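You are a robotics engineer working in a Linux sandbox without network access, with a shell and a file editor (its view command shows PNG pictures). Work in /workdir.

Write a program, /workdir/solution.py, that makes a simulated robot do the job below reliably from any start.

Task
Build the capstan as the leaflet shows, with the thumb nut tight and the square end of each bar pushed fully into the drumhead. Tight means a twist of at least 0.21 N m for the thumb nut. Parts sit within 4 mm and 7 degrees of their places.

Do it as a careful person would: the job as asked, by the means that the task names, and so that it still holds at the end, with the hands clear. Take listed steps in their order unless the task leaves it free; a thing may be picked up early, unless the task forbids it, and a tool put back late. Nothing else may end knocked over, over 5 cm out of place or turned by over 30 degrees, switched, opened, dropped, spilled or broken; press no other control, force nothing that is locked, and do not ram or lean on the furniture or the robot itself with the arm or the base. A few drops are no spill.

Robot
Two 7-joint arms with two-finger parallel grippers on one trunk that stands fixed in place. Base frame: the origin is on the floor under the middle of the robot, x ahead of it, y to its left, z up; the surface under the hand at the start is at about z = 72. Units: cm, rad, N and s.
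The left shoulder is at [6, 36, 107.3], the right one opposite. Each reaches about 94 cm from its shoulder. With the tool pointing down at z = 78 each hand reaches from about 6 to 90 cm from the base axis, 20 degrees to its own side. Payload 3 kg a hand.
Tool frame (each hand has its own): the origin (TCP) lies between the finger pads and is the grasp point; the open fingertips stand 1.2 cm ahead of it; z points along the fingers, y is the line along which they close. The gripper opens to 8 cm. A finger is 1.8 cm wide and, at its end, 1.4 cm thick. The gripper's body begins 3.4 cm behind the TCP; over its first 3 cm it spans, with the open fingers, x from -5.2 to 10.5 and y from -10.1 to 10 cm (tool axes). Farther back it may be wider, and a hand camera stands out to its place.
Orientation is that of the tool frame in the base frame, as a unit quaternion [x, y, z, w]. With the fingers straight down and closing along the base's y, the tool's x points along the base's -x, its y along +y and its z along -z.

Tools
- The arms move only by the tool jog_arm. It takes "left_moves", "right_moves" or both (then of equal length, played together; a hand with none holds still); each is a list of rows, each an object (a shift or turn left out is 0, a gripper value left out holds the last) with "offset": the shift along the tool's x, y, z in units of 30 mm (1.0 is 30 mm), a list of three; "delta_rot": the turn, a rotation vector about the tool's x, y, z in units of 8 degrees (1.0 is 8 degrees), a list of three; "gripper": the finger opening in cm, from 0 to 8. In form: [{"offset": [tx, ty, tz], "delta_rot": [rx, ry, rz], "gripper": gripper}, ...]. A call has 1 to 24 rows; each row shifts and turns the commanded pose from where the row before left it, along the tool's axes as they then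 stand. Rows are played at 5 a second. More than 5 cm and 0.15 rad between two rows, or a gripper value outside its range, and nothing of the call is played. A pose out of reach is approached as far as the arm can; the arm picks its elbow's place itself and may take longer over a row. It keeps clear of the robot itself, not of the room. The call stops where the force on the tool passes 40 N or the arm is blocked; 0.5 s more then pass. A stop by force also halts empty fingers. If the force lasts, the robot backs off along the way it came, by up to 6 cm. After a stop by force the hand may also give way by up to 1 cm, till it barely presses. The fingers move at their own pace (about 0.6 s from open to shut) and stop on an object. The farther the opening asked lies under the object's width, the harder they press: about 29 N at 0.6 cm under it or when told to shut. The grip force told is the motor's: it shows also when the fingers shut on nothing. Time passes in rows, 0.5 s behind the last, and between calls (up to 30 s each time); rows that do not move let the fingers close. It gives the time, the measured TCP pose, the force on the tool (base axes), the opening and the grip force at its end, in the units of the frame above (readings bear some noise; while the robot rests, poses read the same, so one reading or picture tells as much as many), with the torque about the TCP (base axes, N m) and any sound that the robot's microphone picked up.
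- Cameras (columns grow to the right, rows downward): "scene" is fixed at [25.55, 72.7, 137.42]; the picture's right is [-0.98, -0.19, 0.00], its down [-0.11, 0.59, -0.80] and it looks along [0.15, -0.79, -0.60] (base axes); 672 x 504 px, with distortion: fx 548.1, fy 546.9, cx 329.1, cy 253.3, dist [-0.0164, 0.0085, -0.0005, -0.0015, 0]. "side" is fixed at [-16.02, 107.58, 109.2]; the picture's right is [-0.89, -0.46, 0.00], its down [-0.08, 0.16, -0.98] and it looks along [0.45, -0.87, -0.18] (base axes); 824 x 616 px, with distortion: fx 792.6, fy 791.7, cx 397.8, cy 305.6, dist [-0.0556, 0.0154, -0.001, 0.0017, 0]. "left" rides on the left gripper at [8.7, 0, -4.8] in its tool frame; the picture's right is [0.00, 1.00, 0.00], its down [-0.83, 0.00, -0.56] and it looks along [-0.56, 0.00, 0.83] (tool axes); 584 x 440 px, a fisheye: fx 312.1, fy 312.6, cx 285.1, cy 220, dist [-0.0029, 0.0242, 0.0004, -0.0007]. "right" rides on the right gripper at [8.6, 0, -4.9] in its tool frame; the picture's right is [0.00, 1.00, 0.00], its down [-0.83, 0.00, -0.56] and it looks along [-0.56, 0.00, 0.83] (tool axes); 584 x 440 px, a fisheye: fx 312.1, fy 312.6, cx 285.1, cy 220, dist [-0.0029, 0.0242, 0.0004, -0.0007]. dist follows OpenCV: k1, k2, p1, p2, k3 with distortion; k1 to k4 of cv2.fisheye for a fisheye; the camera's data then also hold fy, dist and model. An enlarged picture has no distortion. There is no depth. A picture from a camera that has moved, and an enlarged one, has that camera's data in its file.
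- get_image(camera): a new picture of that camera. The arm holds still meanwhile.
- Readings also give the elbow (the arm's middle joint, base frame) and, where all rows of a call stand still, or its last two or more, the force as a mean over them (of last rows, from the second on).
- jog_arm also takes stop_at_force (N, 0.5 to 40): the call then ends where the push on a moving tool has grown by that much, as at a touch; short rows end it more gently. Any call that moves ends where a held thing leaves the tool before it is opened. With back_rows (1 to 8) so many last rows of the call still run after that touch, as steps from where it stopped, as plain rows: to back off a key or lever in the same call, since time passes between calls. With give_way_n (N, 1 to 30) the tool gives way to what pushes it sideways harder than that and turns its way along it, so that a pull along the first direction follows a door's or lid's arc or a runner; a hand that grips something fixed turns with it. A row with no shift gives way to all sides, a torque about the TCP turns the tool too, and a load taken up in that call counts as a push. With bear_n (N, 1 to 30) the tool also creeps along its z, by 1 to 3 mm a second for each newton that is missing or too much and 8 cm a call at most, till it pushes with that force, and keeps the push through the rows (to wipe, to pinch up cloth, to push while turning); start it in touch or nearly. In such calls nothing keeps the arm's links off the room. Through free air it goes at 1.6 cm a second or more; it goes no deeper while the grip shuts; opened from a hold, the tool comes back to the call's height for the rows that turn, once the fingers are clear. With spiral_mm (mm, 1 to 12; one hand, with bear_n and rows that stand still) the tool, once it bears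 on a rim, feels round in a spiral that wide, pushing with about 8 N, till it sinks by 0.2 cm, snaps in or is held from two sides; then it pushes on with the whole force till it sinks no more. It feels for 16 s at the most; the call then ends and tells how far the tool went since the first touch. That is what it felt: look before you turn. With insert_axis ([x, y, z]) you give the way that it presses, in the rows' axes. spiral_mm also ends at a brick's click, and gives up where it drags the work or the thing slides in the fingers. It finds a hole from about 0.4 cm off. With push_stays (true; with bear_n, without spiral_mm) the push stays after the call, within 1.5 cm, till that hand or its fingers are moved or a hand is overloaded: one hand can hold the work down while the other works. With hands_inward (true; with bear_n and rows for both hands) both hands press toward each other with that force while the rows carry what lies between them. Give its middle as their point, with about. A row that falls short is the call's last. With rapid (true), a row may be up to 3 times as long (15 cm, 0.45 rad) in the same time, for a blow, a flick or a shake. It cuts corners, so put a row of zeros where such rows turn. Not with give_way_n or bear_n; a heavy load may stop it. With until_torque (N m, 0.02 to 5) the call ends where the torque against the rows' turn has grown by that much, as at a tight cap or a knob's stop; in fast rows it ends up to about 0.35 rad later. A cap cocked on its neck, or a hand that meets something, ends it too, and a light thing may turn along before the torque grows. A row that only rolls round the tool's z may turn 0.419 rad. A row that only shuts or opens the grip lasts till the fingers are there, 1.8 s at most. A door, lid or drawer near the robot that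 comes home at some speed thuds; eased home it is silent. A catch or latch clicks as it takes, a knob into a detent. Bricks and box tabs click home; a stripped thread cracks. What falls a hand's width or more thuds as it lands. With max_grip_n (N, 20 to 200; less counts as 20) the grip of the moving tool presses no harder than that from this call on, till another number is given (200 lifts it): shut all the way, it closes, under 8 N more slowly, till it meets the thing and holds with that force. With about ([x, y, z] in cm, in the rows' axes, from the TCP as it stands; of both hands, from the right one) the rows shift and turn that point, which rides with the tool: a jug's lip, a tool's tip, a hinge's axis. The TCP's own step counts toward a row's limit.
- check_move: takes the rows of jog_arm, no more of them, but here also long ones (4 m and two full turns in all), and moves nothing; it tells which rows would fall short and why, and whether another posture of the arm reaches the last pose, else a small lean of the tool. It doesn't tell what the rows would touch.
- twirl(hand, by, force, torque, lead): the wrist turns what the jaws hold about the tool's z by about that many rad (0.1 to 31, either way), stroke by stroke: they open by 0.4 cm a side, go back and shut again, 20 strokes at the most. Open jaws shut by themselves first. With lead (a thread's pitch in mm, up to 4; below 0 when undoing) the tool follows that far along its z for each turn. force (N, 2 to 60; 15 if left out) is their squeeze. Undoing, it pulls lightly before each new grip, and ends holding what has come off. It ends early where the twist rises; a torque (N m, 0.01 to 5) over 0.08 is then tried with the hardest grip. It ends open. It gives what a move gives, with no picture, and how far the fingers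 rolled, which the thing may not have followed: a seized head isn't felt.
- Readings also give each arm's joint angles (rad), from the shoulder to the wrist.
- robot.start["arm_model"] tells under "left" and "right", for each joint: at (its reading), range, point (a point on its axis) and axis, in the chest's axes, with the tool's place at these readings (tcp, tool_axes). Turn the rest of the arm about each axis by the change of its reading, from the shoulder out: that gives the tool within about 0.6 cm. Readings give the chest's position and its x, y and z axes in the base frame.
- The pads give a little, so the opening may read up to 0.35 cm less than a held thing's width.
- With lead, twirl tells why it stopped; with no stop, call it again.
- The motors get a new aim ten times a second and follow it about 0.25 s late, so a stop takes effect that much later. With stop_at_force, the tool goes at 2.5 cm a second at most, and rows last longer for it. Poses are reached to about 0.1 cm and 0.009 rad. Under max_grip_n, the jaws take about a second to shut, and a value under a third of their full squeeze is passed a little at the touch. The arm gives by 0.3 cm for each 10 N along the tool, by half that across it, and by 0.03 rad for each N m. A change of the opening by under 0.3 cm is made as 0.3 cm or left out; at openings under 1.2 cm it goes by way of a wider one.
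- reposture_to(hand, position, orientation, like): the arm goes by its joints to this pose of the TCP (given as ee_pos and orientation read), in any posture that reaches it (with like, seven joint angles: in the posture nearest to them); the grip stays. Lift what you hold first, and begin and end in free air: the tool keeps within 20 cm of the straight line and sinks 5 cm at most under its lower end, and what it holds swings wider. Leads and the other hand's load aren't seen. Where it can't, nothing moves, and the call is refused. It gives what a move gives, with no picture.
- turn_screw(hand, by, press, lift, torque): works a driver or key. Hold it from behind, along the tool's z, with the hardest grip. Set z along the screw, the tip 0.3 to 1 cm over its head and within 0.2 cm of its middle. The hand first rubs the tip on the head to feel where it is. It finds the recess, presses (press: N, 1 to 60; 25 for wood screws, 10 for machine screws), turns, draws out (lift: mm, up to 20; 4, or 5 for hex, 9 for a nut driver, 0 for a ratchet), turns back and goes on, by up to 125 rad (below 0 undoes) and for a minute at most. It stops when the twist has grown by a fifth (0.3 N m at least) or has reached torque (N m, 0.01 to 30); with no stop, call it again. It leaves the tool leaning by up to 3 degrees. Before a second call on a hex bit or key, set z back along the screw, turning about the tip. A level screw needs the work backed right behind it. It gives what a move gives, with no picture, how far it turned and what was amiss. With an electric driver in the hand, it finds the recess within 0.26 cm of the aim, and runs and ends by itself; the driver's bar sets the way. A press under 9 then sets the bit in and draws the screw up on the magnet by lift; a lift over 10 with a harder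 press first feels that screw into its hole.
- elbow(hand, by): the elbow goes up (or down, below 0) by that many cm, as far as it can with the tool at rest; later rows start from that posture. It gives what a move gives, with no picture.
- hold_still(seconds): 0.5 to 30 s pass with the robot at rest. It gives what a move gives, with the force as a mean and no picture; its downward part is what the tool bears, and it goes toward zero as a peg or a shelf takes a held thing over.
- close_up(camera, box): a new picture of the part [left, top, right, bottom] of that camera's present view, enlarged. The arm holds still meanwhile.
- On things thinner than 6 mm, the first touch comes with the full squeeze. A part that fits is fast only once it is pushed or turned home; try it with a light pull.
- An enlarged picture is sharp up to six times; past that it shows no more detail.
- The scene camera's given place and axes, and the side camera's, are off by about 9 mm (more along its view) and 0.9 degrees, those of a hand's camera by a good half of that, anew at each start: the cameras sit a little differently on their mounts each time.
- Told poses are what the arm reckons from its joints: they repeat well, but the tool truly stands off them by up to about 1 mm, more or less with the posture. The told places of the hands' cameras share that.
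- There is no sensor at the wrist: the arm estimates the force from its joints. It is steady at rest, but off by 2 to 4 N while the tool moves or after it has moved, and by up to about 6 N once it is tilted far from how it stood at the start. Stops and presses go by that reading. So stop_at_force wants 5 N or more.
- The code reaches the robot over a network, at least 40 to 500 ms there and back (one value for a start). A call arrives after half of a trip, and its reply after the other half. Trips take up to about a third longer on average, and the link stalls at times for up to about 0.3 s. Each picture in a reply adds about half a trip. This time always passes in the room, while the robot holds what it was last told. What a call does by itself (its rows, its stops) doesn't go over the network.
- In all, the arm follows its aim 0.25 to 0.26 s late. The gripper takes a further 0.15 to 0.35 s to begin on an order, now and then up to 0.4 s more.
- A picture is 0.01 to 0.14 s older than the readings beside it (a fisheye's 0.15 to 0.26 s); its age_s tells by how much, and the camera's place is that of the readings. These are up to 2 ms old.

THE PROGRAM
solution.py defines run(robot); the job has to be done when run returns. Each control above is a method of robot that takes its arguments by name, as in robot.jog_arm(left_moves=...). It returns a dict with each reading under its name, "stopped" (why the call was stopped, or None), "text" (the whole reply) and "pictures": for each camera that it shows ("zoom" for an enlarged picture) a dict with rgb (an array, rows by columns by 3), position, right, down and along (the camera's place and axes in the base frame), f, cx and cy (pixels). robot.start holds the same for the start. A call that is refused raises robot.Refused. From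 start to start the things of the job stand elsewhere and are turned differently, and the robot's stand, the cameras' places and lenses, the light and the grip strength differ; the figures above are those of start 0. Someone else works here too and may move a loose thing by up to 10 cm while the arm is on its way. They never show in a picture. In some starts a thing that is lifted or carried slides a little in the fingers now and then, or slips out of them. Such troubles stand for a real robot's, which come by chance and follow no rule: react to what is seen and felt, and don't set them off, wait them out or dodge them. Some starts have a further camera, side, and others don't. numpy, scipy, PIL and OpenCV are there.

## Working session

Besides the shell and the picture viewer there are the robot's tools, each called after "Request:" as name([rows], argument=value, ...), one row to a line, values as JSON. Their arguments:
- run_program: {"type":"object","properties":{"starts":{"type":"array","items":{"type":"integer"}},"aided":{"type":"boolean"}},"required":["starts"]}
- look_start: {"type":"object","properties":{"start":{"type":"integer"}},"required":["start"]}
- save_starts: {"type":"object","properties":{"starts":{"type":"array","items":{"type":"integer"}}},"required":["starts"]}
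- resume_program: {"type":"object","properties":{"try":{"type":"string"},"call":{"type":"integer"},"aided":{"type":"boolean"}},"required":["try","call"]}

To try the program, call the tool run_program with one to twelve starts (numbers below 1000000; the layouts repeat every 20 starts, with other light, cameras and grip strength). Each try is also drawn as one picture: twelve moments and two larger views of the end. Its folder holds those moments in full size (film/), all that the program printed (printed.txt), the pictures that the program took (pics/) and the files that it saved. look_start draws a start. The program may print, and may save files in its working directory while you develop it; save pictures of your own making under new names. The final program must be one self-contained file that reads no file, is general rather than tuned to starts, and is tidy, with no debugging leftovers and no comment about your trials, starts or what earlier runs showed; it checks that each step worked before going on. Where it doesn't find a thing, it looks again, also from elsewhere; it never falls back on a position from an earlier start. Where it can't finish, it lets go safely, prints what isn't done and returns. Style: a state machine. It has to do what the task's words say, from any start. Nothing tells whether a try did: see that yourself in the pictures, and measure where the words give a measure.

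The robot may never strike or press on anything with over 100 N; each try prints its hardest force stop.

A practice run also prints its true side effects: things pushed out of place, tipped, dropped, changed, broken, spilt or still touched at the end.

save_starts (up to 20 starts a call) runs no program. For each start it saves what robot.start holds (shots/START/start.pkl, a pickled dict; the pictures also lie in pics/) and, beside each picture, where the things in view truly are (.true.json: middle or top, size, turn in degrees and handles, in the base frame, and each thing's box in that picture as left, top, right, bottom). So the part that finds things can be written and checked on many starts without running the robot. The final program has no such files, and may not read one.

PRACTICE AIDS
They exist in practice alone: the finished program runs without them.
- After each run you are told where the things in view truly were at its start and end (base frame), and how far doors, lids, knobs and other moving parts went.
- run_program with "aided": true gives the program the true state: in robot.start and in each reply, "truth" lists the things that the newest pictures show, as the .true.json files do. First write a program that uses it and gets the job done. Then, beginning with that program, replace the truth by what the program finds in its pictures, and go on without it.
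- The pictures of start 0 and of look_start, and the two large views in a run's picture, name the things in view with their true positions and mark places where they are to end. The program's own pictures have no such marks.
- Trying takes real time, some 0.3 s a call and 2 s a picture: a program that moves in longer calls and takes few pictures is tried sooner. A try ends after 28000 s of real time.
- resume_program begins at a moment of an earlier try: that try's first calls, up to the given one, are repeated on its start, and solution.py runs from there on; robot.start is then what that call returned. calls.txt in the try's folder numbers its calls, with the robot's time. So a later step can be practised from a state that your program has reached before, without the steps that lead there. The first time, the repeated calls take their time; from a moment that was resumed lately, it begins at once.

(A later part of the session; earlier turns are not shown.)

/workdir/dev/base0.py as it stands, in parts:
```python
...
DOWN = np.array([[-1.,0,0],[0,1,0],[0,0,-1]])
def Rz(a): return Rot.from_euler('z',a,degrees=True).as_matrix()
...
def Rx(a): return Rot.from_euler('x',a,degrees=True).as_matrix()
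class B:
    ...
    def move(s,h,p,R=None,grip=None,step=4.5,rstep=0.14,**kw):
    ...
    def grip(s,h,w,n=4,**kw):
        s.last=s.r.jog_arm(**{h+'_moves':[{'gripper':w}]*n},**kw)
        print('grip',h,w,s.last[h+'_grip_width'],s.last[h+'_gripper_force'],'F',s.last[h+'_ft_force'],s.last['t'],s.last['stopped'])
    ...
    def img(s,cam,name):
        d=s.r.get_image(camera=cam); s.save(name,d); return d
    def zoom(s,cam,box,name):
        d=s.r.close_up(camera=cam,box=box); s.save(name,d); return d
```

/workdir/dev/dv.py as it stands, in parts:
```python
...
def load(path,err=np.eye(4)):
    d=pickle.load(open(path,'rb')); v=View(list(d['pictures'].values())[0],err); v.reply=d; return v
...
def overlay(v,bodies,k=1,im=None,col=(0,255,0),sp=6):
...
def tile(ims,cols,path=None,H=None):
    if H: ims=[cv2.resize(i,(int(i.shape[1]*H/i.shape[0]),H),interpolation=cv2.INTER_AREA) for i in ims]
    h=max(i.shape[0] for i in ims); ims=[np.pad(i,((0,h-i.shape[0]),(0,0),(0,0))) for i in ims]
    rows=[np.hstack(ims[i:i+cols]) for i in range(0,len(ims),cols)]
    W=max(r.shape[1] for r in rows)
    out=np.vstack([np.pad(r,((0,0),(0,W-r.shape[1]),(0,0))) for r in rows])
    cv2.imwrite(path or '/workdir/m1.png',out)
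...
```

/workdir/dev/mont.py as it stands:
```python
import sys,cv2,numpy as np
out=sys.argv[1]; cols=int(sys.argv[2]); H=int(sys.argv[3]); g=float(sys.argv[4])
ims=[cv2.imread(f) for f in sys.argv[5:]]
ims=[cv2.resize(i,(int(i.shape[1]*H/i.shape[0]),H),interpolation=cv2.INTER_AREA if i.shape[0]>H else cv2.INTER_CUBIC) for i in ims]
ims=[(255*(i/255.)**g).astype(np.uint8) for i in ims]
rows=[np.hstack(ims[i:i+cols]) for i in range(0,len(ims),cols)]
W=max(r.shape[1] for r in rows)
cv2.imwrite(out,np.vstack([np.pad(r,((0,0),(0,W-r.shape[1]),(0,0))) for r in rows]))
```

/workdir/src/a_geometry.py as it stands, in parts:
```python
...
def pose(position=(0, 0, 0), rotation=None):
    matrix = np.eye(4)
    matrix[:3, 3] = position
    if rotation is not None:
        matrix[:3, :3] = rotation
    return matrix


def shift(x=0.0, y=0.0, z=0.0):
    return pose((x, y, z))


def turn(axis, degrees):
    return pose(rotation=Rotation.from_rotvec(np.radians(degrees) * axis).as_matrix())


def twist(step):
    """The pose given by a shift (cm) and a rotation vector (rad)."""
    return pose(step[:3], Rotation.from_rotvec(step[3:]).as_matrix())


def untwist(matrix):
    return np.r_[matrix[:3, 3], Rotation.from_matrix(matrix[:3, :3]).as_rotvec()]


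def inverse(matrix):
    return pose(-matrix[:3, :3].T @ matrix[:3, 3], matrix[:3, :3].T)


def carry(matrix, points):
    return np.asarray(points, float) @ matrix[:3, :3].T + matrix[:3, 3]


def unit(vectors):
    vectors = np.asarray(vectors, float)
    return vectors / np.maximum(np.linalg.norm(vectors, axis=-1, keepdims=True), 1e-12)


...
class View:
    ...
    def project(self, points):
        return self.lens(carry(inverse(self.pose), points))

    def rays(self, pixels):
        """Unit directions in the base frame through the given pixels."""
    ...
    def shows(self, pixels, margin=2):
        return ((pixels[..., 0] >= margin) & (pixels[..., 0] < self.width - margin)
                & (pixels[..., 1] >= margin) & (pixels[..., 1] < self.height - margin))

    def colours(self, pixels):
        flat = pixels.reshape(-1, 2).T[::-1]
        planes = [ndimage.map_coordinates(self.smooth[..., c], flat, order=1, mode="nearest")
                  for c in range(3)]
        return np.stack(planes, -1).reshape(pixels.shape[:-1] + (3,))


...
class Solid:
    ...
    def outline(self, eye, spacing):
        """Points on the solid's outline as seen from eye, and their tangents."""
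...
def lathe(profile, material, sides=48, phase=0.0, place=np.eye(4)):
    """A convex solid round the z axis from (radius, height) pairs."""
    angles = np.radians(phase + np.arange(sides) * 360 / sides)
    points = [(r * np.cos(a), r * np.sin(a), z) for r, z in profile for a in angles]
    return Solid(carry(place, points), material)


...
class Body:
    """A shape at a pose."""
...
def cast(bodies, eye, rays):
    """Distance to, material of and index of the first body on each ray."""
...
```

```bash
cd /workdir; cat > src/b_fit.py <<'EOF'


# ----------------------------------------------------------------------------
# Fitting shapes to the edges in pictures
# ----------------------------------------------------------------------------

# Only ratios between these colours are used, so light and colour cast drop out.
COLOURS = {
    "mat": (40, 44, 43), "deck": (115, 85, 54), "steel": (30, 29, 26), "iron": (30, 26, 21),
    "oak": (38, 20, 10), "brass": (80, 55, 16), "drum": (100, 58, 33), "red": (66, 20, 14),
    "ash": (120, 89, 43), "holder": (70, 67, 59), "pad": (26, 23, 19), "hand": (100, 92, 78),
    "hole": (22, 11, 6),
}
DARK = 5.0
MOSTLY_HUE = np.eye(3) - 0.7 / 3


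def tint(colours):
    """Logarithmic colour in which brightness counts far less than hue."""
    return np.log(np.asarray(colours, float) + DARK) @ MOSTLY_HUE


TINTS = {name: tint(colour) for name, colour in COLOURS.items()}


def expected_edges(view, body, others, spacing=5.0):
    """The body's visible edges between two materials: points, image normals, colour steps."""
    eye = carry(inverse(body.pose), view.eye)
    pixel = np.linalg.norm(eye - body.shape[0].middle) / view.focal[0]
    parts = [solid.outline(eye, spacing * pixel) for solid in body.shape]
    points, tangents = (np.concatenate(p) for p in zip(*parts))
    pixels = view.project(carry(body.pose, points))
    along = unit(view.project(carry(body.pose, points + 0.01 * tangents)) - pixels)
    keep = view.shows(pixels, 5)
    points, pixels, normals = points[keep], pixels[keep], along[keep, ::-1] * (1, -1)
    distance = np.linalg.norm(points - eye, axis=1)
    sides = np.concatenate([pixels + d * normals for d in (-0.7, 0.7, -2.5, 2.5)])
    reach, material, owner = (a.reshape(4, -1) for a in cast([body, *others], view.eye, view.rays(sides)))
    keep = (material[0] != material[1]) & (material[0] == material[2]) & (material[1] == material[3])
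    hidden = reach[:2] < distance - 0.15 - 3 * pixel
    keep &= ~hidden.any(0) & (owner[:2] == 0).any(0)
    steps = np.array([TINTS[b] - TINTS[a] for a, b in material[:2, keep].T]).reshape(-1, 3)
    clear = np.linalg.norm(steps, axis=1) > 0.15
    return points[keep][clear], normals[keep][clear], steps[clear]


def find_edges(view, pixels, normals, steps, reach):
    """Along each normal, the offset of the picture's edge that best shows the colour step."""
    offsets = np.arange(-np.ceil(reach) - 3, np.ceil(reach) + 3.1, 0.5)
    line = pixels[:, None] + offsets[:, None] * normals[:, None]
    beside = normals[:, None, ::-1] * (1.5, -1.5)
    profile = sum(view.colours(line + k * beside) for k in (-1, 0, 1)) / 3
    slope = np.linalg.norm(profile[:, 6:-4] - profile[:, 4:-6], axis=2)
    tints = tint(profile)
    seen = tints[:, 10:] - tints[:, :-10]
    size, wanted = np.linalg.norm(seen, axis=2), np.linalg.norm(steps, axis=1)[:, None]
    likeness = np.einsum("nmc,nc->nm", seen, steps) / (size * wanted + 1e-9)
    score = np.clip((likeness - 0.5) * 2, 0, 1) * np.minimum(size / wanted, 1)
    offsets = offsets[5:-5]
    peak = (slope[:, 1:-1] >= slope[:, :-2]) & (slope[:, 1:-1] > slope[:, 2:]) & (slope[:, 1:-1] > 0.8)
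    score = score[:, 1:-1] * peak * view.shows(line[:, 6:-6])
    best = np.argmax(score * np.exp(-0.7 * (offsets[1:-1] / reach) ** 2), axis=1)
    rows = np.arange(len(best))
    a, b, c = (slope[rows, best + k] for k in range(3))
    fine = 0.25 * (a - c) / np.minimum(a - 2 * b + c, -1e-6)
    return offsets[best + 1] + np.clip(fine, -0.5, 0.5), score[rows, best] > 0.25


def adjust(pairs, others, arrange, spread, reach):
    """Fit parameters so that each (view, body) pair's edges lie on those in the picture.

    arrange(parameters) sets the poses, spread is each parameter's expected size and reach (cm)
    is how far the edges may be off at first. Gives the share of the edges that were found.
    """
    spread = np.asarray(spread, float)
    values = np.zeros(len(spread))
    share = 0.0
    for stage in (reach, 0.6 * reach, 0.3 * reach, 0.12 * reach, 0.0, 0.0):
        arrange(values)
        matches, expected = [], 0
        for view, body in pairs:
            points, normals, steps = expected_edges(view, body, [o for o in others if o is not body])
            expected += len(points)
            if len(points):
                places = carry(body.pose, points)
                window = max(3.0, stage * view.focal[0] / np.linalg.norm(places.mean(0) - view.eye))
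                pixels = view.project(places)
                offset, good = find_edges(view, pixels, normals, steps, window)
                goal = np.sum(pixels * normals, 1) + offset
                matches.append((view, body, points[good], normals[good], goal[good], window))
        if sum(len(m[2]) for m in matches) < 12:
            return 0.0
        scale = np.concatenate([np.full(len(m[2]), m[5] / 4) for m in matches])

        def misses(trial):
            arrange(trial)
            return np.concatenate([np.sum(view.project(carry(body.pose, points)) * normals, 1) - goal
                                   for view, body, points, normals, goal, _ in matches])

        miss = misses(values)
        slopes = np.column_stack([(misses(values + 1e-3 * step) - miss) / 1e-3 for step in np.diag(spread)])
        change = np.zeros(len(spread))
        for _ in range(8):
            weight = 1 / (1 + ((miss + slopes @ change) / scale) ** 2) ** 2 / (8 * scale**2)
            normal = slopes.T @ (slopes * weight[:, None]) + np.eye(len(spread))
            change = -np.linalg.solve(normal, slopes.T @ (weight * miss) + values / spread)
        values = values + change * spread
        share = np.sum(np.abs(misses(values)) < 1.5) / expected
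    return share


def fit(views, body, others, spread, reach, pivot=None):
    """Move the body onto its edges; spread is in cm and degrees, in the axes of pivot."""
    start = body.pose
    pivot = start if pivot is None else pivot
    spread = np.asarray(spread, float) * np.repeat([1, np.pi / 180], 3)
    free = spread > 0

    def arrange(values):
        step = np.zeros(6)
        step[free] = values
        body.pose = pivot @ twist(step) @ inverse(pivot) @ start

    return adjust([(view, body) for view in views], others, arrange, spread[free], reach)
EOF
cat > dev/t2.py <<'EOF'
from dv import *
def barrel(deck=1.6,deckt=0.7,rd=4.7,zd=2.6,af=2.0,zh=7.5,af2=0.8,zh2=8.9,rs=0.4,zs=11.7):
    c=1/np.cos(np.pi/6)
    return [box((-6.5,6.5),(-6.5,6.5),(deck-deckt,deck),'deck'),box((-6.5,6.5),(-6.5,6.5),(0,deck-deckt),'steel'),
      lathe([(rd,deck),(rd,zd)],'iron',64),lathe([(af*c,zd),(af*c,zh)],'oak',6,30),lathe([(af2*c,zh),(af2*c,zh2)],'oak',6,30),
      lathe([(rs,zh2),(rs,zs-0.1),(rs-0.1,zs)],'brass',24)]
if __name__=='__main__':
    import time
    ims=[]
    B0=shift(49,0,72.9)@turn(Z,-90)
    for i in range(12):
        v=load(f'../runs/004_start0/cal{i}z.pkl'); b=Body(barrel(),B0)
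        t=time.time(); s=fit([v],b,[],[1,1,1,2,2,2],1.0); t=time.time()-t
        D=inverse(v.told)@B0@inverse(b.pose)@v.told
        u=untwist(D); print(i,round(s,2),u[:3],np.degrees(u[3:]),round(t,2))
        if i in (0,2,5,7): ims.append(overlay(v,[b]))
    tile(ims,2)
EOF
cd dev; python3 t2.py
```

```text
0 0.63 [-0.513  0.758  0.259] [ 0.129 -0.419  0.037] 0.08
1 0.85 [-0.489  0.841  0.263] [ 0.266 -0.45   0.072] 0.08
2 0.66 [-0.508  0.746  0.247] [ 0.165 -0.455 -0.01 ] 0.09
3 0.66 [-0.353  0.871  0.363] [ 0.131 -0.428  0.089] 0.09
4 0.65 [-0.19   0.857  0.311] [ 0.141 -0.343  0.125] 0.09
5 0.8 [-0.145  1.     0.289] [ 0.416 -0.346  0.062] 0.08
6 0.68 [-0.336  0.903  0.321] [ 0.104 -0.431  0.022] 0.08
7 0.63 [-0.421  0.62   0.179] [ 0.218 -0.386  0.005] 0.08
8 0.6 [-0.143  0.602  0.101] [ 0.304 -0.443  0.105] 0.08
9 0.78 [-0.213  0.744  0.236] [ 0.649 -0.408  0.082] 0.08
10 0.66 [-0.416  0.607  0.203] [ 0.261 -0.443  0.108] 0.08
11 0.67 [-0.474  0.778  0.255] [ 0.176 -0.507  0.056] 0.08
```

View /workdir/m1.png

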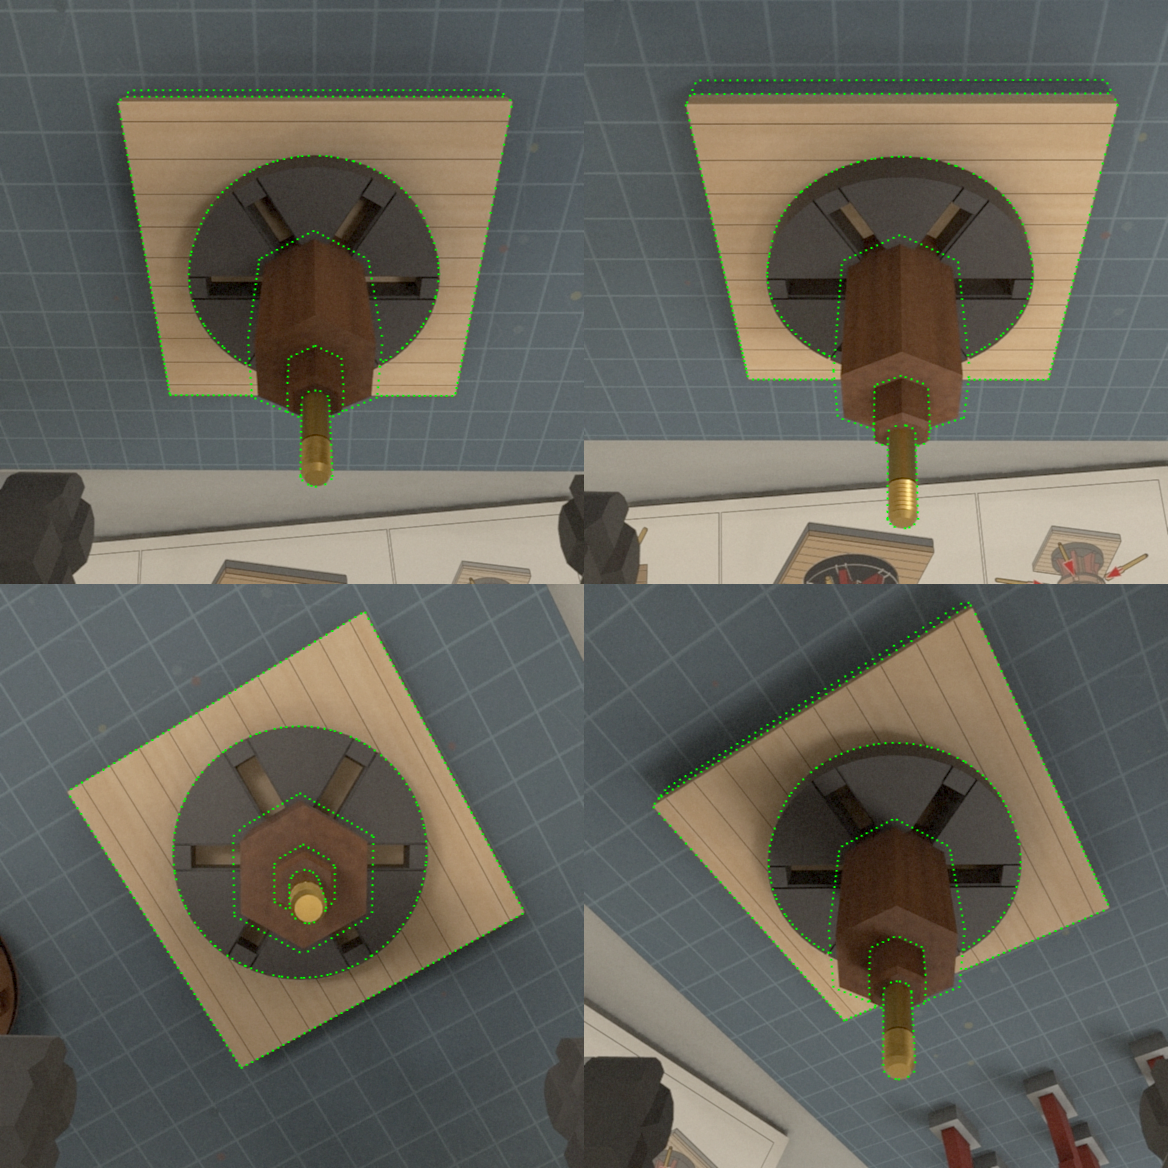

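```bash
cd /workdir/dev; cat > shapefit.py <<'EOF'
from dv import *
from scipy.spatial import cKDTree
def shapefit(views,poses,make,par,free,spread,others=lambda i:[],iters=4,reach=0.25,shared=False,posefix=False):
    """alternating: joint GN over dims and poses"""
    par=dict(par); poses=list(poses); sp=np.array(spread)*np.repeat([1,np.pi/180],3); fr=np.nonzero(sp)[0]
    for it in range(iters):
        shape=make(**par); data=[]
        for i,(v,T) in enumerate(zip(views,poses)):
            b=Body(shape,T); p,n,s=expected_edges(v,b,others(i),3)
            P=carry(T,p); px=v.project(P); w=max(3,reach*0.5**it*v.focal[0]/np.linalg.norm(P.mean(0)-v.eye))
            o,g=find_edges(v,px,n,s,w); data.append((p[g],n[g],px[g],o[g],w))
        shapes=[make(**{**par,k:par[k]+0.01}) for k in free]
        rows=[];res=[];sc=[]
        npose=1 if shared else len(views)
        for i,(v,T) in enumerate(zip(views,poses)):
            p,n,px,o,w=data[i]; J=np.zeros((len(p),len(free)+len(fr)*npose))
            e=carry(inverse(T),v.eye)
            def dense(sh):
                q,t=(np.concatenate(a) for a in zip(*[s.outline(e,0.01) for s in sh])); return q,t
            for k,sh in enumerate(shapes):
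                q,t=dense(sh); _,j=cKDTree(q).query(p); qq=q[j]+t[j]*np.sum((p-q[j])*t[j],1)[:,None]
                J[:,k]=np.sum((v.project(carry(T,qq))-px)*n,1)/0.01
            for k,a in enumerate(fr):
                st=np.zeros(6); st[a]=1e-4
                J[:,len(free)+(0 if shared else i*len(fr))+k]=np.sum((v.project(carry(T@twist(st),p))-px)*n,1)/1e-4
            rows.append(J);res.append(o);sc.append(np.full(len(o),max(0.6,w/4)))
        J=np.vstack(rows);r=np.concatenate(res);sc=np.concatenate(sc); x=np.zeros(J.shape[1])
        pr=np.r_[np.full(len(free),0.3),np.tile(sp[fr],npose)]
        for _ in range(10):
            w=1/(1+((r-J@x)/sc)**2)**2/sc**2
            H=J.T@(J*w[:,None])+np.diag(1/pr**2); x=np.linalg.solve(H,J.T@(w*r))
        for k,nm in enumerate(free): par[nm]+=x[k]
        for i in range(len(views)):
            st=np.zeros(6); o=len(free)+(0 if shared else i*len(fr)); st[fr]=x[o:o+len(fr)]; poses[i]=poses[i]@twist(st)
        sd=np.sqrt(np.diag(np.linalg.inv(H)))
    print('med res',np.median(np.abs(r-J@x)).round(3),{k:f'{par[k]:.3f}+-{sd[i]:.3f}' for i,k in enumerate(free)})
    return par,poses
EOF
cat > t3.py <<'EOF'
from shapefit import *
from t2 import barrel
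B0=shift(49,0,72.9)@turn(Z,-90)
vs=[load(f'../runs/004_start0/cal{i}z.pkl') for i in range(12)]+[load(f'../runs/003_start0/{n}.pkl') for n in ['topz','barrel2z']]
Ts=[]
for v in vs:
    b=Body(barrel(af=1.85),B0); fit([v],b,[],[1,1,1,2,2,2],1.0); Ts.append(b.pose)
par=dict(deck=1.6,deckt=0.7,rd=4.7,zd=2.6,af=1.85,zh=7.5,af2=0.8,zh2=8.9,rs=0.4,zs=11.7)
par,Ts=shapefit(vs,Ts,barrel,par,['deckt','rd','zd','af','zh','af2','zh2','rs','zs'],[1,1,1,2,2,2])
for v,T in zip(vs,Ts):
    D=inverse(v.told)@B0@inverse(T)@v.told
    u=untwist(D); print(u[:3],np.degrees(u[3:]))
v=load('../runs/003_start0/barrel_side.pkl'); b=Body(barrel(**par),B0); print(fit([v],b,[],[1,1,1,0,0,0],3.0),b.position)
print(fit([v],b,[],[1,1,1,1,1,1],0.3),b.position)
tile([overlay(v,[b],k=1.5)],1)
EOF
python3 t3.py
```

```text
med res 0.084 {'deckt': '0.613+-0.006', 'rd': '4.695+-0.001', 'zd': '2.810+-0.004', 'af': '1.803+-0.001', 'zh': '7.608+-0.004', 'af2': '0.657+-0.006', 'zh2': '9.015+-0.006', 'rs': '0.396+-0.001', 'zs': '11.706+-0.006'}
[-0.507  0.806  0.272] [ 0.216 -0.432  0.041]
[-0.495  0.827  0.25 ] [ 0.239 -0.438  0.07 ]
[-0.512  0.793  0.276] [ 0.232 -0.446 -0.019]
[-0.357  0.899  0.366] [ 0.185 -0.429  0.089]
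[-0.184  0.885  0.317] [ 0.19  -0.344  0.13 ]
[-0.173  0.913  0.279] [ 0.213 -0.288  0.074]
[-0.371  0.918  0.322] [ 0.129 -0.372  0.032]
[-0.415  0.636  0.186] [ 0.24  -0.386  0.01 ]
[-0.147  0.627  0.108] [ 0.349 -0.446  0.108]
[-0.224  0.633  0.226] [ 0.391 -0.383  0.087]
[-0.412  0.627  0.201] [ 0.294 -0.449  0.108]
[-0.498  0.787  0.254] [ 0.188 -0.463  0.058]
[ 0.012  0.01  -0.499] [-0.099 -0.031  0.161]
[-0.023 -0.031 -0.428] [-0.183 -0.063  0.129]
0.6461824953445066 [48.667  0.062 71.914]
0.6514598540145985 [48.725 -0.078 71.868]
```

View /workdir/m1.png

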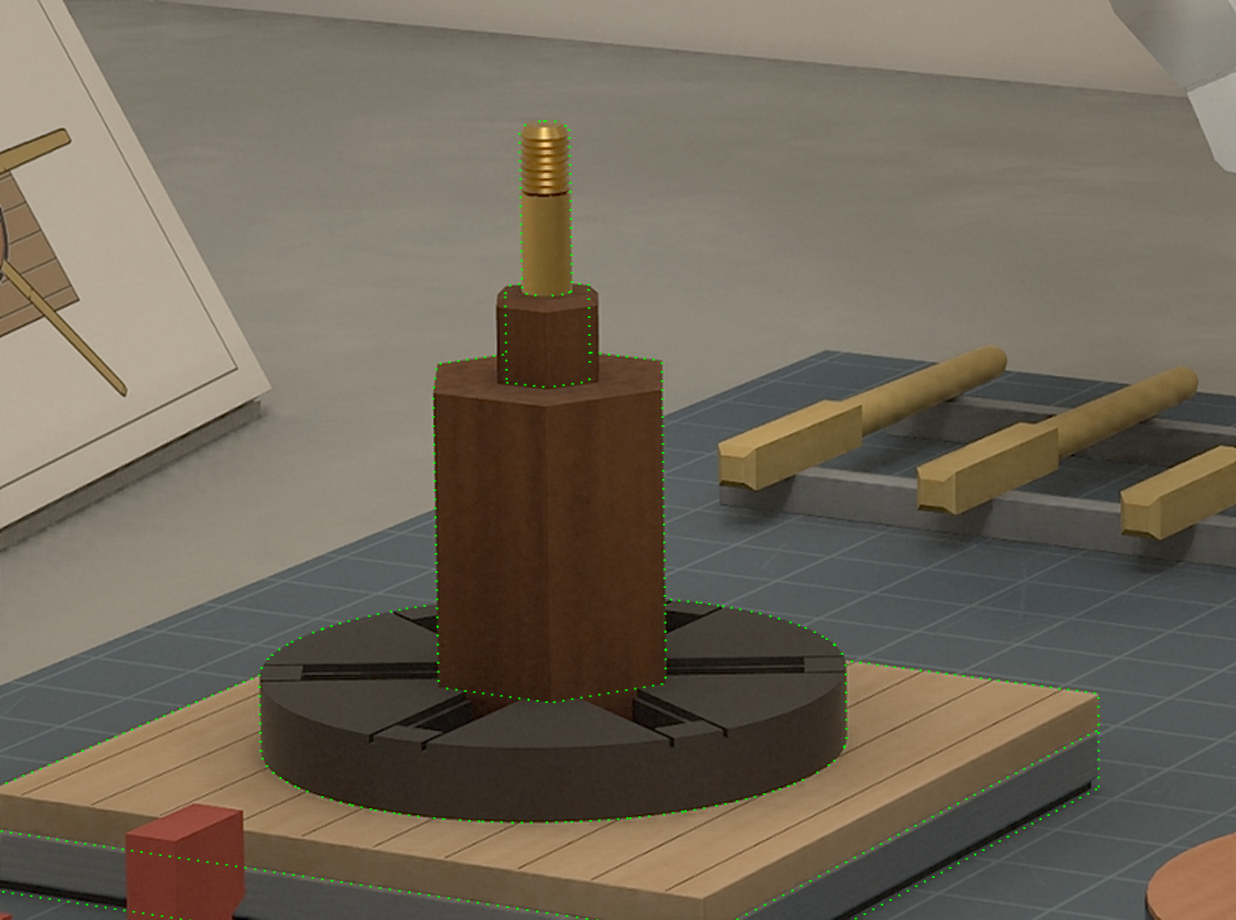

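```bash
cd /workdir; cat > src/c_parts.py <<'EOF'


# ----------------------------------------------------------------------------
# The parts of the kit (cm)
# ----------------------------------------------------------------------------

CORNER = 1 / np.cos(np.pi / 6)
DECK_TOP, DISC_TOP, BARREL_TOP, KEY_TOP, STUD_TOP = 1.6, 2.8, 7.6, 9.0, 11.7
BARREL_FLAT = 1.8

# The origin is under the middle of the base; a slot lies along x.
BARREL = [
    box((-6.5, 6.5), (-6.5, 6.5), (1.0, DECK_TOP), "deck"),
    box((-6.5, 6.5), (-6.5, 6.5), (0.0, 1.0), "steel"),
    lathe([(4.7, DECK_TOP), (4.7, DISC_TOP)], "iron", 64),
    lathe([(BARREL_FLAT * CORNER, DISC_TOP), (BARREL_FLAT * CORNER, BARREL_TOP)], "oak", 6, 30),
    lathe([(0.8 * CORNER, BARREL_TOP), (0.8 * CORNER, KEY_TOP - 0.2), (0.63 * CORNER, KEY_TOP)], "oak", 6, 30),
    lathe([(0.4, KEY_TOP), (0.4, STUD_TOP - 0.1), (0.3, STUD_TOP)], "brass", 24),
]
EOF
cd dev; cat > t4.py <<'EOF'
from shapefit import *
B0=shift(49,0,72.9)@turn(Z,-90)
vs=[load(f'../runs/004_start0/cal{i}z.pkl') for i in range(12)]
def cal(idx):
    b=Body(BARREL,B0); out={}
    def arrange(x):
        D=twist(x[:6]); out['D']=D; b.pose=B0@twist(x[6:])
        for v in vs: v.pose=v.told@D
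    s=adjust([(vs[i],b) for i in idx],[],arrange,[.6,.6,.6,.01,.01,.01,.5,.5,.5,.003,.003,.02],1.2)
    u=untwist(out['D']); w=untwist(inverse(B0)@b.pose)
    print(idx,round(s,2),u[:3],np.degrees(u[3:]),b.position,np.degrees(w[3:]))
    return out['D'],b
for idx in ([0,1,2,4,8],[0,4,8,5],[0,1,3,7],[0,3,7,11],[1,4,8]): cal(idx)
D,b=cal(list(range(12)))
for v in vs:
    c=Body(BARREL,b.pose); s=fit([v],c,[],[1,1,1,2,2,2],0.3); w=untwist(inverse(b.pose)@c.pose); print(round(s,2),c.position-b.position,np.degrees(w[3:]))
pickle.dump(D,open('D0left.pkl','wb'))
# ortho view of slots
ims=[]
for i in (1,5):
    v=vs[i]; c=Body(BARREL,b.pose); fit([v],c,[],[1,1,1,2,2,2],0.3)
    g=np.stack(np.meshgrid(np.arange(1,5.2,0.01),np.arange(-1,1,0.01)),-1)
    for a in (0,180):
        P=carry(c.pose@turn(Z,a+(0 if i==1 else -120)),np.dstack([g,np.full(g.shape[:2],DISC_TOP)]))
        im=(255*(v.colours(v.project(P))[:,:,::-1]/130).clip(0,1)**0.7).astype(np.uint8).copy()
        im=cv2.resize(im,None,fx=1.5,fy=1.5)
        for x in (1.8,4.0): cv2.line(im,(int((x-1)*150),0),(int((x-1)*150),40),(0,255,0),1)
        for y in (-.5,-.4,.4,.5): cv2.line(im,(590,int((y+1)*150)),(630,int((y+1)*150)),(0,255,0),1)
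        ims.append(im)
tile(ims,2)
EOF
python3 t4.py
```

```text
[0, 1, 2, 4, 8] 0.8 [-0.228  0.79   0.227] [ 0.218 -0.501  0.084] [48.97   0.254 72.935] [ 0.044 -0.005 -0.048]
[0, 4, 8, 5] 0.81 [-0.29   0.691  0.361] [ 0.206 -0.353  0.001] [48.974  0.249 72.774] [-0.044  0.033  0.095]
[0, 1, 3, 7] 0.88 [-0.277  0.807  0.221] [ 0.246 -0.437 -0.031] [48.972  0.212 72.945] [-0.012 -0.03   0.084]
[0, 3, 7, 11] 0.86 [-0.215  0.72   0.271] [ 0.123 -0.613  0.238] [48.972  0.204 72.891] [-0.02  -0.042 -0.219]
[1, 4, 8] 0.88 [-0.279  0.831  0.077] [ 0.222 -0.397  0.065] [48.997  0.229 73.07 ] [-0.019  0.052  0.033]
[0, 1, 2, 3, 4, 5, 6, 7, 8, 9, 10, 11] 0.88 [-0.296  0.782  0.206] [ 0.237 -0.397  0.175] [48.957  0.225 72.944] [-0.005  0.082 -0.089]
0.84 [-0.024  0.006 -0.001] [-0.056  0.016 -0.005]
0.97 [-0.004 -0.007 -0.004] [ 0.024 -0.029 -0.011]
0.89 [-0.024  0.022  0.005] [ 0.008  0.094 -0.015]
0.88 [ 0.006 -0.004  0.019] [0.011 0.039 0.034]
0.86 [ 0.011 -0.013 -0.013] [0.049 0.02  0.029]
0.96 [-0.027 -0.011  0.005] [-0.038  0.027 -0.028]
0.92 [-0.013 -0.     0.002] [-0.047  0.057 -0.052]
0.84 [ 0.005 -0.052  0.03 ] [-0.087 -0.088 -0.056]
0.81 [ 0.043  0.029 -0.007] [-0.081 -0.082  0.058]
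0.96 [ 0.005 -0.006  0.006] [-0.051  0.032  0.001]
0.91 [0.005 0.005 0.011] [-0.046 -0.044  0.04 ]
0.91 [-0.     0.017 -0.01 ] [-0.087 -0.004 -0.003]
```

View /workdir/m1.png

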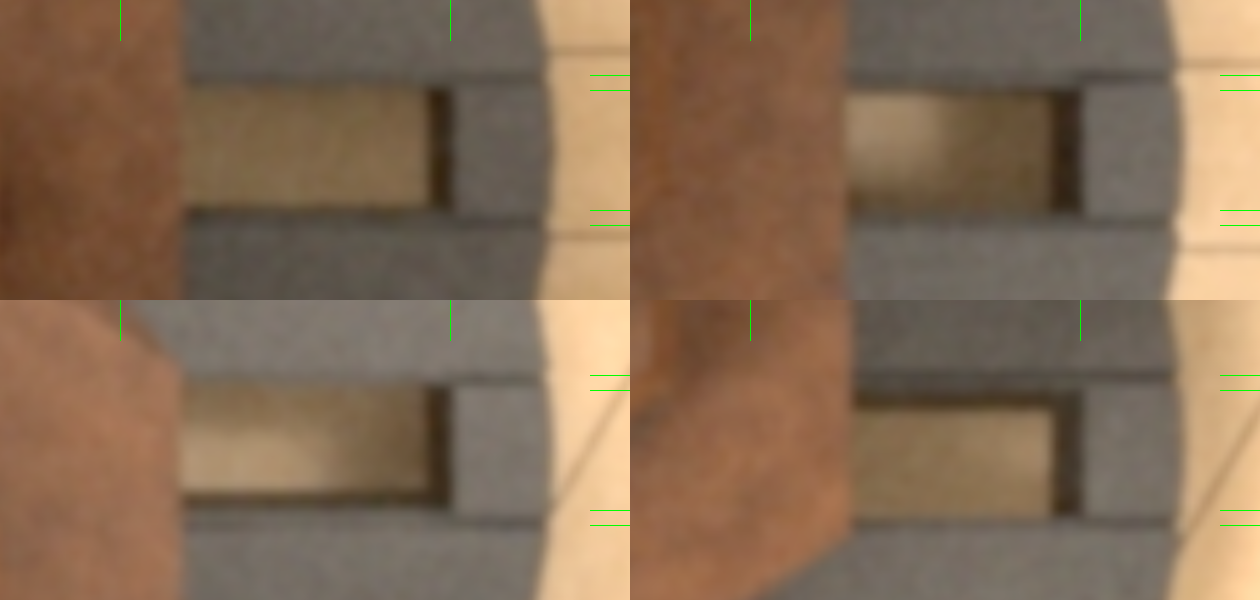

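```bash
cd /workdir; cat dev/base0.py - > solution.py <<'EOF'
def proj(c,P):
    q=np.array([c['right'],c['down'],c['along']])@(np.array(P)-c['position'])
    if c.get('model')=='fisheye':
        r=np.hypot(q[0],q[1]); th=np.arctan2(r,q[2]); 
        return np.array([c['cx']+c['f']*th*q[0]/r,c['cy']+c['f']*th*q[1]/r])
    return np.array([c['cx']+c['f']*q[0]/q[2],c['cy']+c['f']*q[1]/q[2]])
def run(robot):
    b=B(robot)
    side=robot.start['pictures']['side']
    def sz(P,w,name):
        u=proj(side,P); b.zoom('side',[int(u[0]-w),int(u[1]-w*.75),int(u[0]+w),int(u[1]+w*.75)],name)
    def st(tag):
        d=b.last; print(tag,d['t'],d['left_ee_pos'],d['left_orientation'],d['left_ft_force'],d['left_moment'])
    b.move('right',[40,-40,105],DOWN)
    b.move('left',[48,22,92],Rz(-90)@DOWN)
    for i in range(3):
        b.last=robot.hold_still(seconds=0.5); st('hold')
    for i in range(2):
        b.last=robot.jog_arm(left_moves=[{}]); st('zero')
    for ax in range(3):
        for d in (0.05,0.05,0.05,-0.05,-0.05,-0.05):
            o=[0,0,0];o[ax]=d/3
            b.last=robot.jog_arm(left_moves=[{'offset':o}]); st(f'{ax} {d}')
    for ax in (1,2):
        for d in (0.3,0.3,-0.3,-0.3):
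            o=[0,0,0];o[ax]=d/8
            b.last=robot.jog_arm(left_moves=[{'delta_rot':o}]); st(f'r{ax} {d}')
    R=Rz(90)@DOWN
    for i in range(4): b.move('left',[43.46,24.2,84],R,grip=3)
    b.zoom('left',[185,180,385,380],'pre')
    b.move('left',[43.46,24.2,78.4],R,step=1.5)
    b.move('left',[43.46,24.2,78.4],R)
    b.zoom('left',[185,180,385,380],'at')
    b.grip('left',0)
    sz([43.5,24,77],40,'grasp')
    b.move('left',[43.46,24.2,80],R,step=0.5)
    b.move('left',[43.46,24.2,90],R)
    b.zoom('left',[185,180,385,380],'held')
    b.img('left','heldf')
    b.move('left',[43.46,24.2,92],Rz(-63)@DOWN)
    b.move('left',[43.46,24.2,92],Rz(27)@DOWN)
    sz([43.46,24.2,89.3],36,'whelp_flat')
    b.move('left',[43.46,24.2,92],Rz(117)@DOWN)
    sz([43.46,24.2,89.3],36,'whelp_edge')
    # drum with right hand
    b.move('left',[45,40,105],DOWN)
    b.move('right',[31.8,-10,95],DOWN)
    b.move('right',[31.8,3.1,82],DOWN)
    b.zoom('right',[165,120,405,360],'drum_pre')
    b.move('right',[31.8,3.1,76.45],DOWN,step=1.5)
    b.move('right',[31.8,3.1,76.45],DOWN)
    b.grip('right',0)
    b.move('right',[31.8,3.1,90],DOWN,step=2)
    b.img('right','drum_heldf')
    b.move('right',[40,3.1,100],Rz(27)@Rx(95)@DOWN)
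    sz([40,3.1,100],45,'drum_under')
    b.move('right',[40,3.1,100],Rz(27)@Rx(10)@DOWN)
    sz([40,3.1,98],45,'drum_side')
EOF
```

```text
(no output)
```

Request:
run_program(starts=[0])

```text
start 0: the program ran to its end; ended at 81 s after 65 calls; force stops 0; side effects: capstan whelp5 is still touched; capstan drumhead is still touched; picture: runs/005_start0/film.png
truly, at the start (base frame, cm): capstan whelp middle [55.5, 18.5, 75.8], turned -90.0 degrees; capstan whelp middle [55.5, 24.0, 75.8], turned -90.0 degrees; capstan whelp middle [49.5, 18.5, 75.8], turned -90.0 degrees; capstan whelp middle [49.5, 24.0, 75.8], turned -90.0 degrees; capstan whelp middle [43.5, 18.5, 75.8], turned -90.0 degrees; capstan whelp middle [43.5, 24.0, 75.8], turned -90.0 degrees; drumhead middle [31.8, 3.1, 74.5], turned 87.0 degrees; capstan bar middle [56.5, -24.0, 74.1], turned -90.0 degrees; capstan bar middle [52.3, -24.0, 74.1], turned -90.0 degrees; capstan bar middle [48.1, -24.0, 74.1], turned -90.0 degrees; capstan bar middle [43.9, -24.0, 74.1], turned -90.0 degrees; capstan bar middle [39.7, -24.0, 74.1], turned -90.0 degrees; capstan bar middle [35.5, -24.0, 74.1], turned -90.0 degrees; thumb nut middle [39.1, 31.1, 73.8], turned -21.0 degrees; capstan barrel middle [49.0, 0.0, 78.7], turned -90.0 degrees; capstan leaflet middle [78.0, -4.0, 85.3], turned -81.0 degrees
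truly, at the end (base frame, cm): capstan whelp middle [55.5, 18.5, 75.8], turned -90.0 degrees; capstan whelp middle [55.5, 24.0, 75.8], turned -90.0 degrees; capstan whelp middle [49.5, 18.5, 75.8], turned -90.0 degrees; capstan whelp middle [49.5, 24.0, 75.8], turned -90.0 degrees; capstan whelp middle [43.5, 18.5, 75.8], turned -90.0 degrees; capstan whelp middle [44.8, 39.9, 102.4], turned -180.0 degrees; drumhead middle [39.9, 3.4, 98.1], turned 112.0 degrees; capstan bar middle [56.5, -24.0, 74.1], turned -90.0 degrees; capstan bar middle [52.3, -24.0, 74.1], turned -90.0 degrees; capstan bar middle [48.1, -24.0, 74.1], turned -90.0 degrees; capstan bar middle [43.9, -24.0, 74.1], turned -90.0 degrees; capstan bar middle [39.7, -24.0, 74.1], turned -90.0 degrees; capstan bar middle [35.5, -24.0, 74.1], turned -90.0 degrees; thumb nut middle [39.1, 31.1, 73.8], turned -21.0 degrees; capstan barrel middle [49.0, 0.0, 78.7], turned -90.0 degrees; capstan board middle [46.0, 0.0, 72.9], turned -90.0 degrees
 1.4, -1.9] M [-0.09, -0.14, -0.06] w 2.99 t 38.2 None []
move left [43.46 24.2  84.  ] err [ 0.07 -0.04 -0.06] [ 0.    0.   -0.16] F [-0.2, 1.0, -1.2] M [-0.17, -0.13, -0.05] w 2.99 t 39.1 None []
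move left [43.46 24.2  84.  ] err [-0.04 -0.05  0.04] [ 0.    0.   -0.16] F [0.1, 1.6, -2.1] M [-0.14, -0.14, -0.12] w 2.99 t 39.9 None []
move left [43.46 24.2  78.4 ] err [ 0.04  0.1  -0.01] [0.   0.16 0.49] F [-1.4, 2.3, -2.2] M [-0.36, -0.17, 0.08] w 2.99 t 41.6 None []
move left [43.46 24.2  78.4 ] err [-0.08 -0.08  0.  ] [ 0.08  0.08 -0.16] F [-1.2, 2.5, -3.4] M [-0.25, -0.14, -0.05] w 2.99 t 42.5 None []
grip left 0 0.77 28.8 F [-1.5, 2.0, -2.7] 44.6 None
move left [43.46 24.2  80.  ] err [-0.05 -0.06  0.02] [-0.08  0.08  0.  ] F [-0.6, 0.0, -3.9] M [-0.09, 0.03, -0.15] w 0.77 t 46.3 None []
move left [43.46 24.2  90.  ] err [ 0.07  0.04 -0.05] [-0.08  0.24  0.  ] F [-0.4, 2.7, -3.2] M [-0.24, -0.14, 0.01] w 0.77 t 47.6 None []
move left [43.46 24.2  92.  ] err [0.08 0.04 0.02] [-0.08 -0.35 -0.03] F [-2.1, 0.4, -2.5] M [-0.03, -0.33, -0.01] w 0.77 t 52.9 None []
move left [43.46 24.2  92.  ] err [-0.03 -0.05 -0.04] [ 0.2   0.16 -0.07] F [-3.2, 0.8, -3.2] M [-0.06, -0.3, -0.02] w 0.77 t 56.0 None []
move left [43.46 24.2  92.  ] err [-0.03  0.08 -0.05] [ 0.02  0.26 -0.09] F [-1.0, 1.4, -3.3] M [-0.23, -0.07, -0.02] w 0.77 t 59.4 None []
move left [ 45.  40. 105.] err [-0.11 -0.07  0.06] [ 0.11 -0.34  0.46] F [-2.5, 1.5, -3.9] M [-0.18, -0.45, -0.15] w 0.77 t 63.2 None []
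move right [ 31.8 -10.   95. ] err [-0.01 -0.07  0.07] [-0.23 -0.11 -0.11] F [-0.4, -0.4, 1.8] M [0.15, -0.14, 0.04] w 8.01 t 65.5 None []
move right [31.8  3.1 82. ] err [-0.02  0.07  0.03] [-0.23  0.11  0.  ] F [-0.5, 0.6, 1.1] M [-0.06, 0.01, 0.12] w 8.01 t 67.2 None []
move right [31.8   3.1  76.45] err [-0.01  0.09 -0.04] [0.34 0.23 0.  ] F [1.2, 0.8, 0.3] M [-0.02, 0.45, 0.15] w 8.01 t 68.9 None []
move right [31.8   3.1  76.45] err [0.03 0.01 0.  ] [-0.11 -0.23  0.  ] F [1.6, 1.0, 1.1] M [-0.13, 0.35, 0.04] w 8.01 t 69.7 None []
grip right 0 4.16 29.4 F [1.6, 0.7, 1.1] 71.8 None
move right [31.8  3.1 90. ] err [-0.03 -0.13  0.07] [-0.11 -0.11  0.  ] F [0.3, 0.4, -1.4] M [-0.05, 0.3, 0.22] w 4.16 t 73.8 None []
move right [ 40.    3.1 100. ] err [ 0.    0.04 -0.01] [-0.19  0.09  0.02] F [0.2, -3.2, -2.5] M [0.27, 0.47, -0.75] w 4.16 t 77.3 None []
move right [ 40.    3.1 100. ] err [ 0.01  0.07 -0.05] [ 0.2  -0.23  0.01] F [0.4, 0.1, -1.0] M [-0.12, 0.05, 0.07] w 4.14 t 80.5 None []
```

```bash
cd /workdir/runs/005_start0; head -40 printed.txt | cut -c1-150; python3 ../../dev/mont.py /workdir/m1.png 3 440 0.7 pre_zoom.png at_zoom.png held_zoom.png drum_pre_zoom.png drum_heldf_right.png;  python3 ../../dev/mont.py /workdir/m2.png 2 500 0.7 whelp_flat_zoom.png whelp_edge_zoom.png drum_under_zoom.png drum_side_zoom.png
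```

```text
move right [ 40. -40. 105.] err [-0.05  0.03 -0.07] [ 0.11 -0.11  0.11] F [0.2, -0.3, -0.3] M [0.1, 0.08, 0.24] w 8.01 t 1.6 None []
move left [48. 22. 92.] err [ 0.02 -0.09 -0.02] [ 0.08 -0.24 -0.16] F [-2.5, -1.5, -2.4] M [0.22, -0.31, 0.03] w 8.01 t 4.7 None []
hold 5.8 [48.03, 21.92, 92.0] [0.706, 0.708, 0.001, 0.0] [-3.2, -2.3, -2.4] [0.31, -0.38, 0.01]
hold 6.9 [48.04, 21.92, 92.0] [0.706, 0.708, 0.001, 0.0] [-3.2, -2.1, -2.5] [0.28, -0.38, 0.01]
hold 8.1 [48.03, 21.92, 92.0] [0.706, 0.708, 0.001, 0.0] [-3.1, -2.1, -2.5] [0.29, -0.37, 0.01]
zero 8.9 [48.04, 21.92, 92.0] [0.706, 0.708, 0.001, 0.0] [-3.2, -2.1, -2.6] [0.3, -0.37, 0.01]
zero 9.8 [48.03, 21.92, 92.0] [0.706, 0.708, 0.001, 0.0] [-3.1, -2.1, -2.5] [0.28, -0.37, 0.01]
0 0.05 10.6 [48.01, 22.03, 92.0] [0.706, 0.708, 0.001, 0.0] [-2.9, -1.4, -2.8] [0.14, -0.35, -0.01]
0 0.05 11.5 [48.01, 22.02, 92.0] [0.706, 0.708, 0.001, 0.0] [-2.9, -1.3, -2.7] [0.13, -0.35, 0.0]
0 0.05 12.3 [47.99, 22.15, 92.01] [0.706, 0.708, 0.001, 0.0] [-2.9, -0.8, -3.7] [0.1, -0.35, 0.01]
0 -0.05 13.2 [48.01, 22.04, 92.0] [0.706, 0.708, 0.001, 0.0] [-2.9, -0.6, -3.7] [0.06, -0.36, 0.02]
0 -0.05 14.0 [48.02, 22.05, 92.0] [0.706, 0.708, 0.001, 0.0] [-2.8, -0.7, -3.7] [0.05, -0.35, 0.01]
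0 -0.05 14.9 [48.02, 21.93, 92.0] [0.706, 0.708, 0.001, 0.0] [-2.0, -1.0, -3.5] [0.03, -0.23, -0.07]
1 0.05 15.7 [48.03, 21.93, 92.0] [0.706, 0.708, 0.001, 0.0] [-2.0, -1.0, -3.5] [0.04, -0.21, -0.06]
1 0.05 16.6 [48.13, 21.94, 92.01] [0.706, 0.708, 0.001, 0.0] [-2.0, -0.7, -3.8] [-0.01, -0.23, -0.02]
1 0.05 17.4 [48.12, 21.94, 92.01] [0.706, 0.708, 0.001, 0.0] [-2.1, -0.7, -3.7] [-0.01, -0.24, -0.01]
1 -0.05 18.3 [48.12, 21.94, 92.01] [0.706, 0.708, 0.001, 0.0] [-2.1, -0.7, -3.6] [0.0, -0.23, -0.01]
1 -0.05 19.1 [48.12, 21.94, 92.01] [0.706, 0.708, 0.001, 0.0] [-2.2, -0.7, -3.7] [0.0, -0.24, -0.01]
1 -0.05 19.9 [48.01, 21.93, 92.01] [0.706, 0.708, 0.001, 0.0] [-1.3, -1.1, -3.2] [0.09, -0.19, 0.01]
2 0.05 20.8 [48.01, 21.94, 92.01] [0.706, 0.708, 0.001, 0.0] [-1.4, -1.1, -3.3] [0.08, -0.19, 0.01]
2 0.05 21.6 [48.01, 21.94, 91.88] [0.706, 0.708, 0.001, 0.0] [-0.7, -1.1, -3.4] [0.09, -0.14, 0.05]
2 0.05 22.5 [48.01, 21.94, 91.89] [0.706, 0.708, 0.001, 0.0] [-0.7, -1.0, -3.4] [0.08, -0.15, 0.05]
2 -0.05 23.4 [48.01, 21.94, 91.89] [0.706, 0.708, 0.001, 0.0] [-0.7, -1.0, -3.4] [0.08, -0.14, 0.04]
2 -0.05 24.2 [48.01, 21.94, 91.89] [0.706, 0.708, 0.001, 0.0] [-0.7, -1.0, -3.4] [0.09, -0.15, 0.05]
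2 -0.05 25.2 [48.01, 21.94, 92.0] [0.706, 0.708, 0.001, 0.0] [-0.7, -1.4, -4.7] [0.12, -0.14, -0.06]
r1 0.3 26.1 [48.01, 21.94, 92.0] [0.706, 0.708, 0.001, 0.0] [-0.7, -1.4, -4.8] [0.13, -0.14, -0.05]
r1 0.3 26.9 [48.02, 21.94, 92.0] [0.706, 0.708, 0.004, -0.004] [-1.0, -0.2, -5.2] [0.01, -0.15, -0.03]
r1 -0.3 27.8 [48.01, 21.94, 91.99] [0.706, 0.708, 0.004, -0.004] [-1.1, -0.2, -5.3] [0.0, -0.17, -0.03]
r1 -0.3 28.6 [48.01, 21.95, 91.99] [0.706, 0.708, 0.001, 0.0] [-1.1, -0.2, -5.4] [0.06, -0.2, -0.09]
r2 0.3 29.4 [48.01, 21.95, 92.0] [0.71, 0.705, 0.001, 0.0] [-1.3, -0.3, -5.7] [0.08, -0.22, -0.1]
r2 0.3 30.3 [48.01, 21.95, 92.0] [0.709, 0.705, 0.001, 0.0] [-1.3, -0.3, -5.6] [0.07, -0.23, -0.1]
r2 -0.3 31.2 [48.01, 21.95, 92.0] [0.709, 0.705, 0.001, 0.0] [-1.3, -0.4, -5.7] [0.09, -0.23, -0.1]
r2 -0.3 32.1 [48.01, 21.95, 92.0] [0.706, 0.708, 0.001, 0.0] [-1.1, -0.8, -5.1] [0.08, -0.26, -0.1]
move left [43.46 24.2  84.  ] err [ 0.05  0.05 -0.05] [-0.08  0.08  0.08] F [0.4, 0.1, -1.3] M [0.0, -0.1, 0.0] w 2.99 t 37.4 None []
move left [43.46 24.2  84.  ] err [-0.06  0.04  0.05] [ 0.    0.   -0.16] F [-0.4, 1.4, -1.9] M [-0.09, -0.14, -0.06] w 2.99 t 38.2 None []
move left [43.46 24.2  84.  ] err [ 0.07 -0.04 -0.06] [ 0.    0.   -0.16] F [-0.2, 1.0, -1.2] M [-0.17, -0.13, -0.05] w 2.99 t 39.1 None []
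move left [43.46 24.2  84.  ] err [-0.04 -0.05  0.04] [ 0.    0.   -0.16] F [0.1, 1.6, -2.1] M [-0.14, -0.14, -0.12] w 2.99 t 39.9 None []
move left [43.46 24.2  78.4 ] err [ 0.04  0.1  -0.01] [0.   0.16 0.49] F [-1.4, 2.3, -2.2] M [-0.36, -0.17, 0.08] w 2.99 t 41.6 None []
move left [43.46 24.2  78.4 ] err [-0.08 -0.08  0.  ] [ 0.08  0.08 -0.16] F [-1.2, 2.5, -3.4] M [-0.25, -0.14, -0.05] w 2.99 t 42.5 None []
grip left 0 0.77 28.8 F [-1.5, 2.0, -2.7] 44.6 None
```

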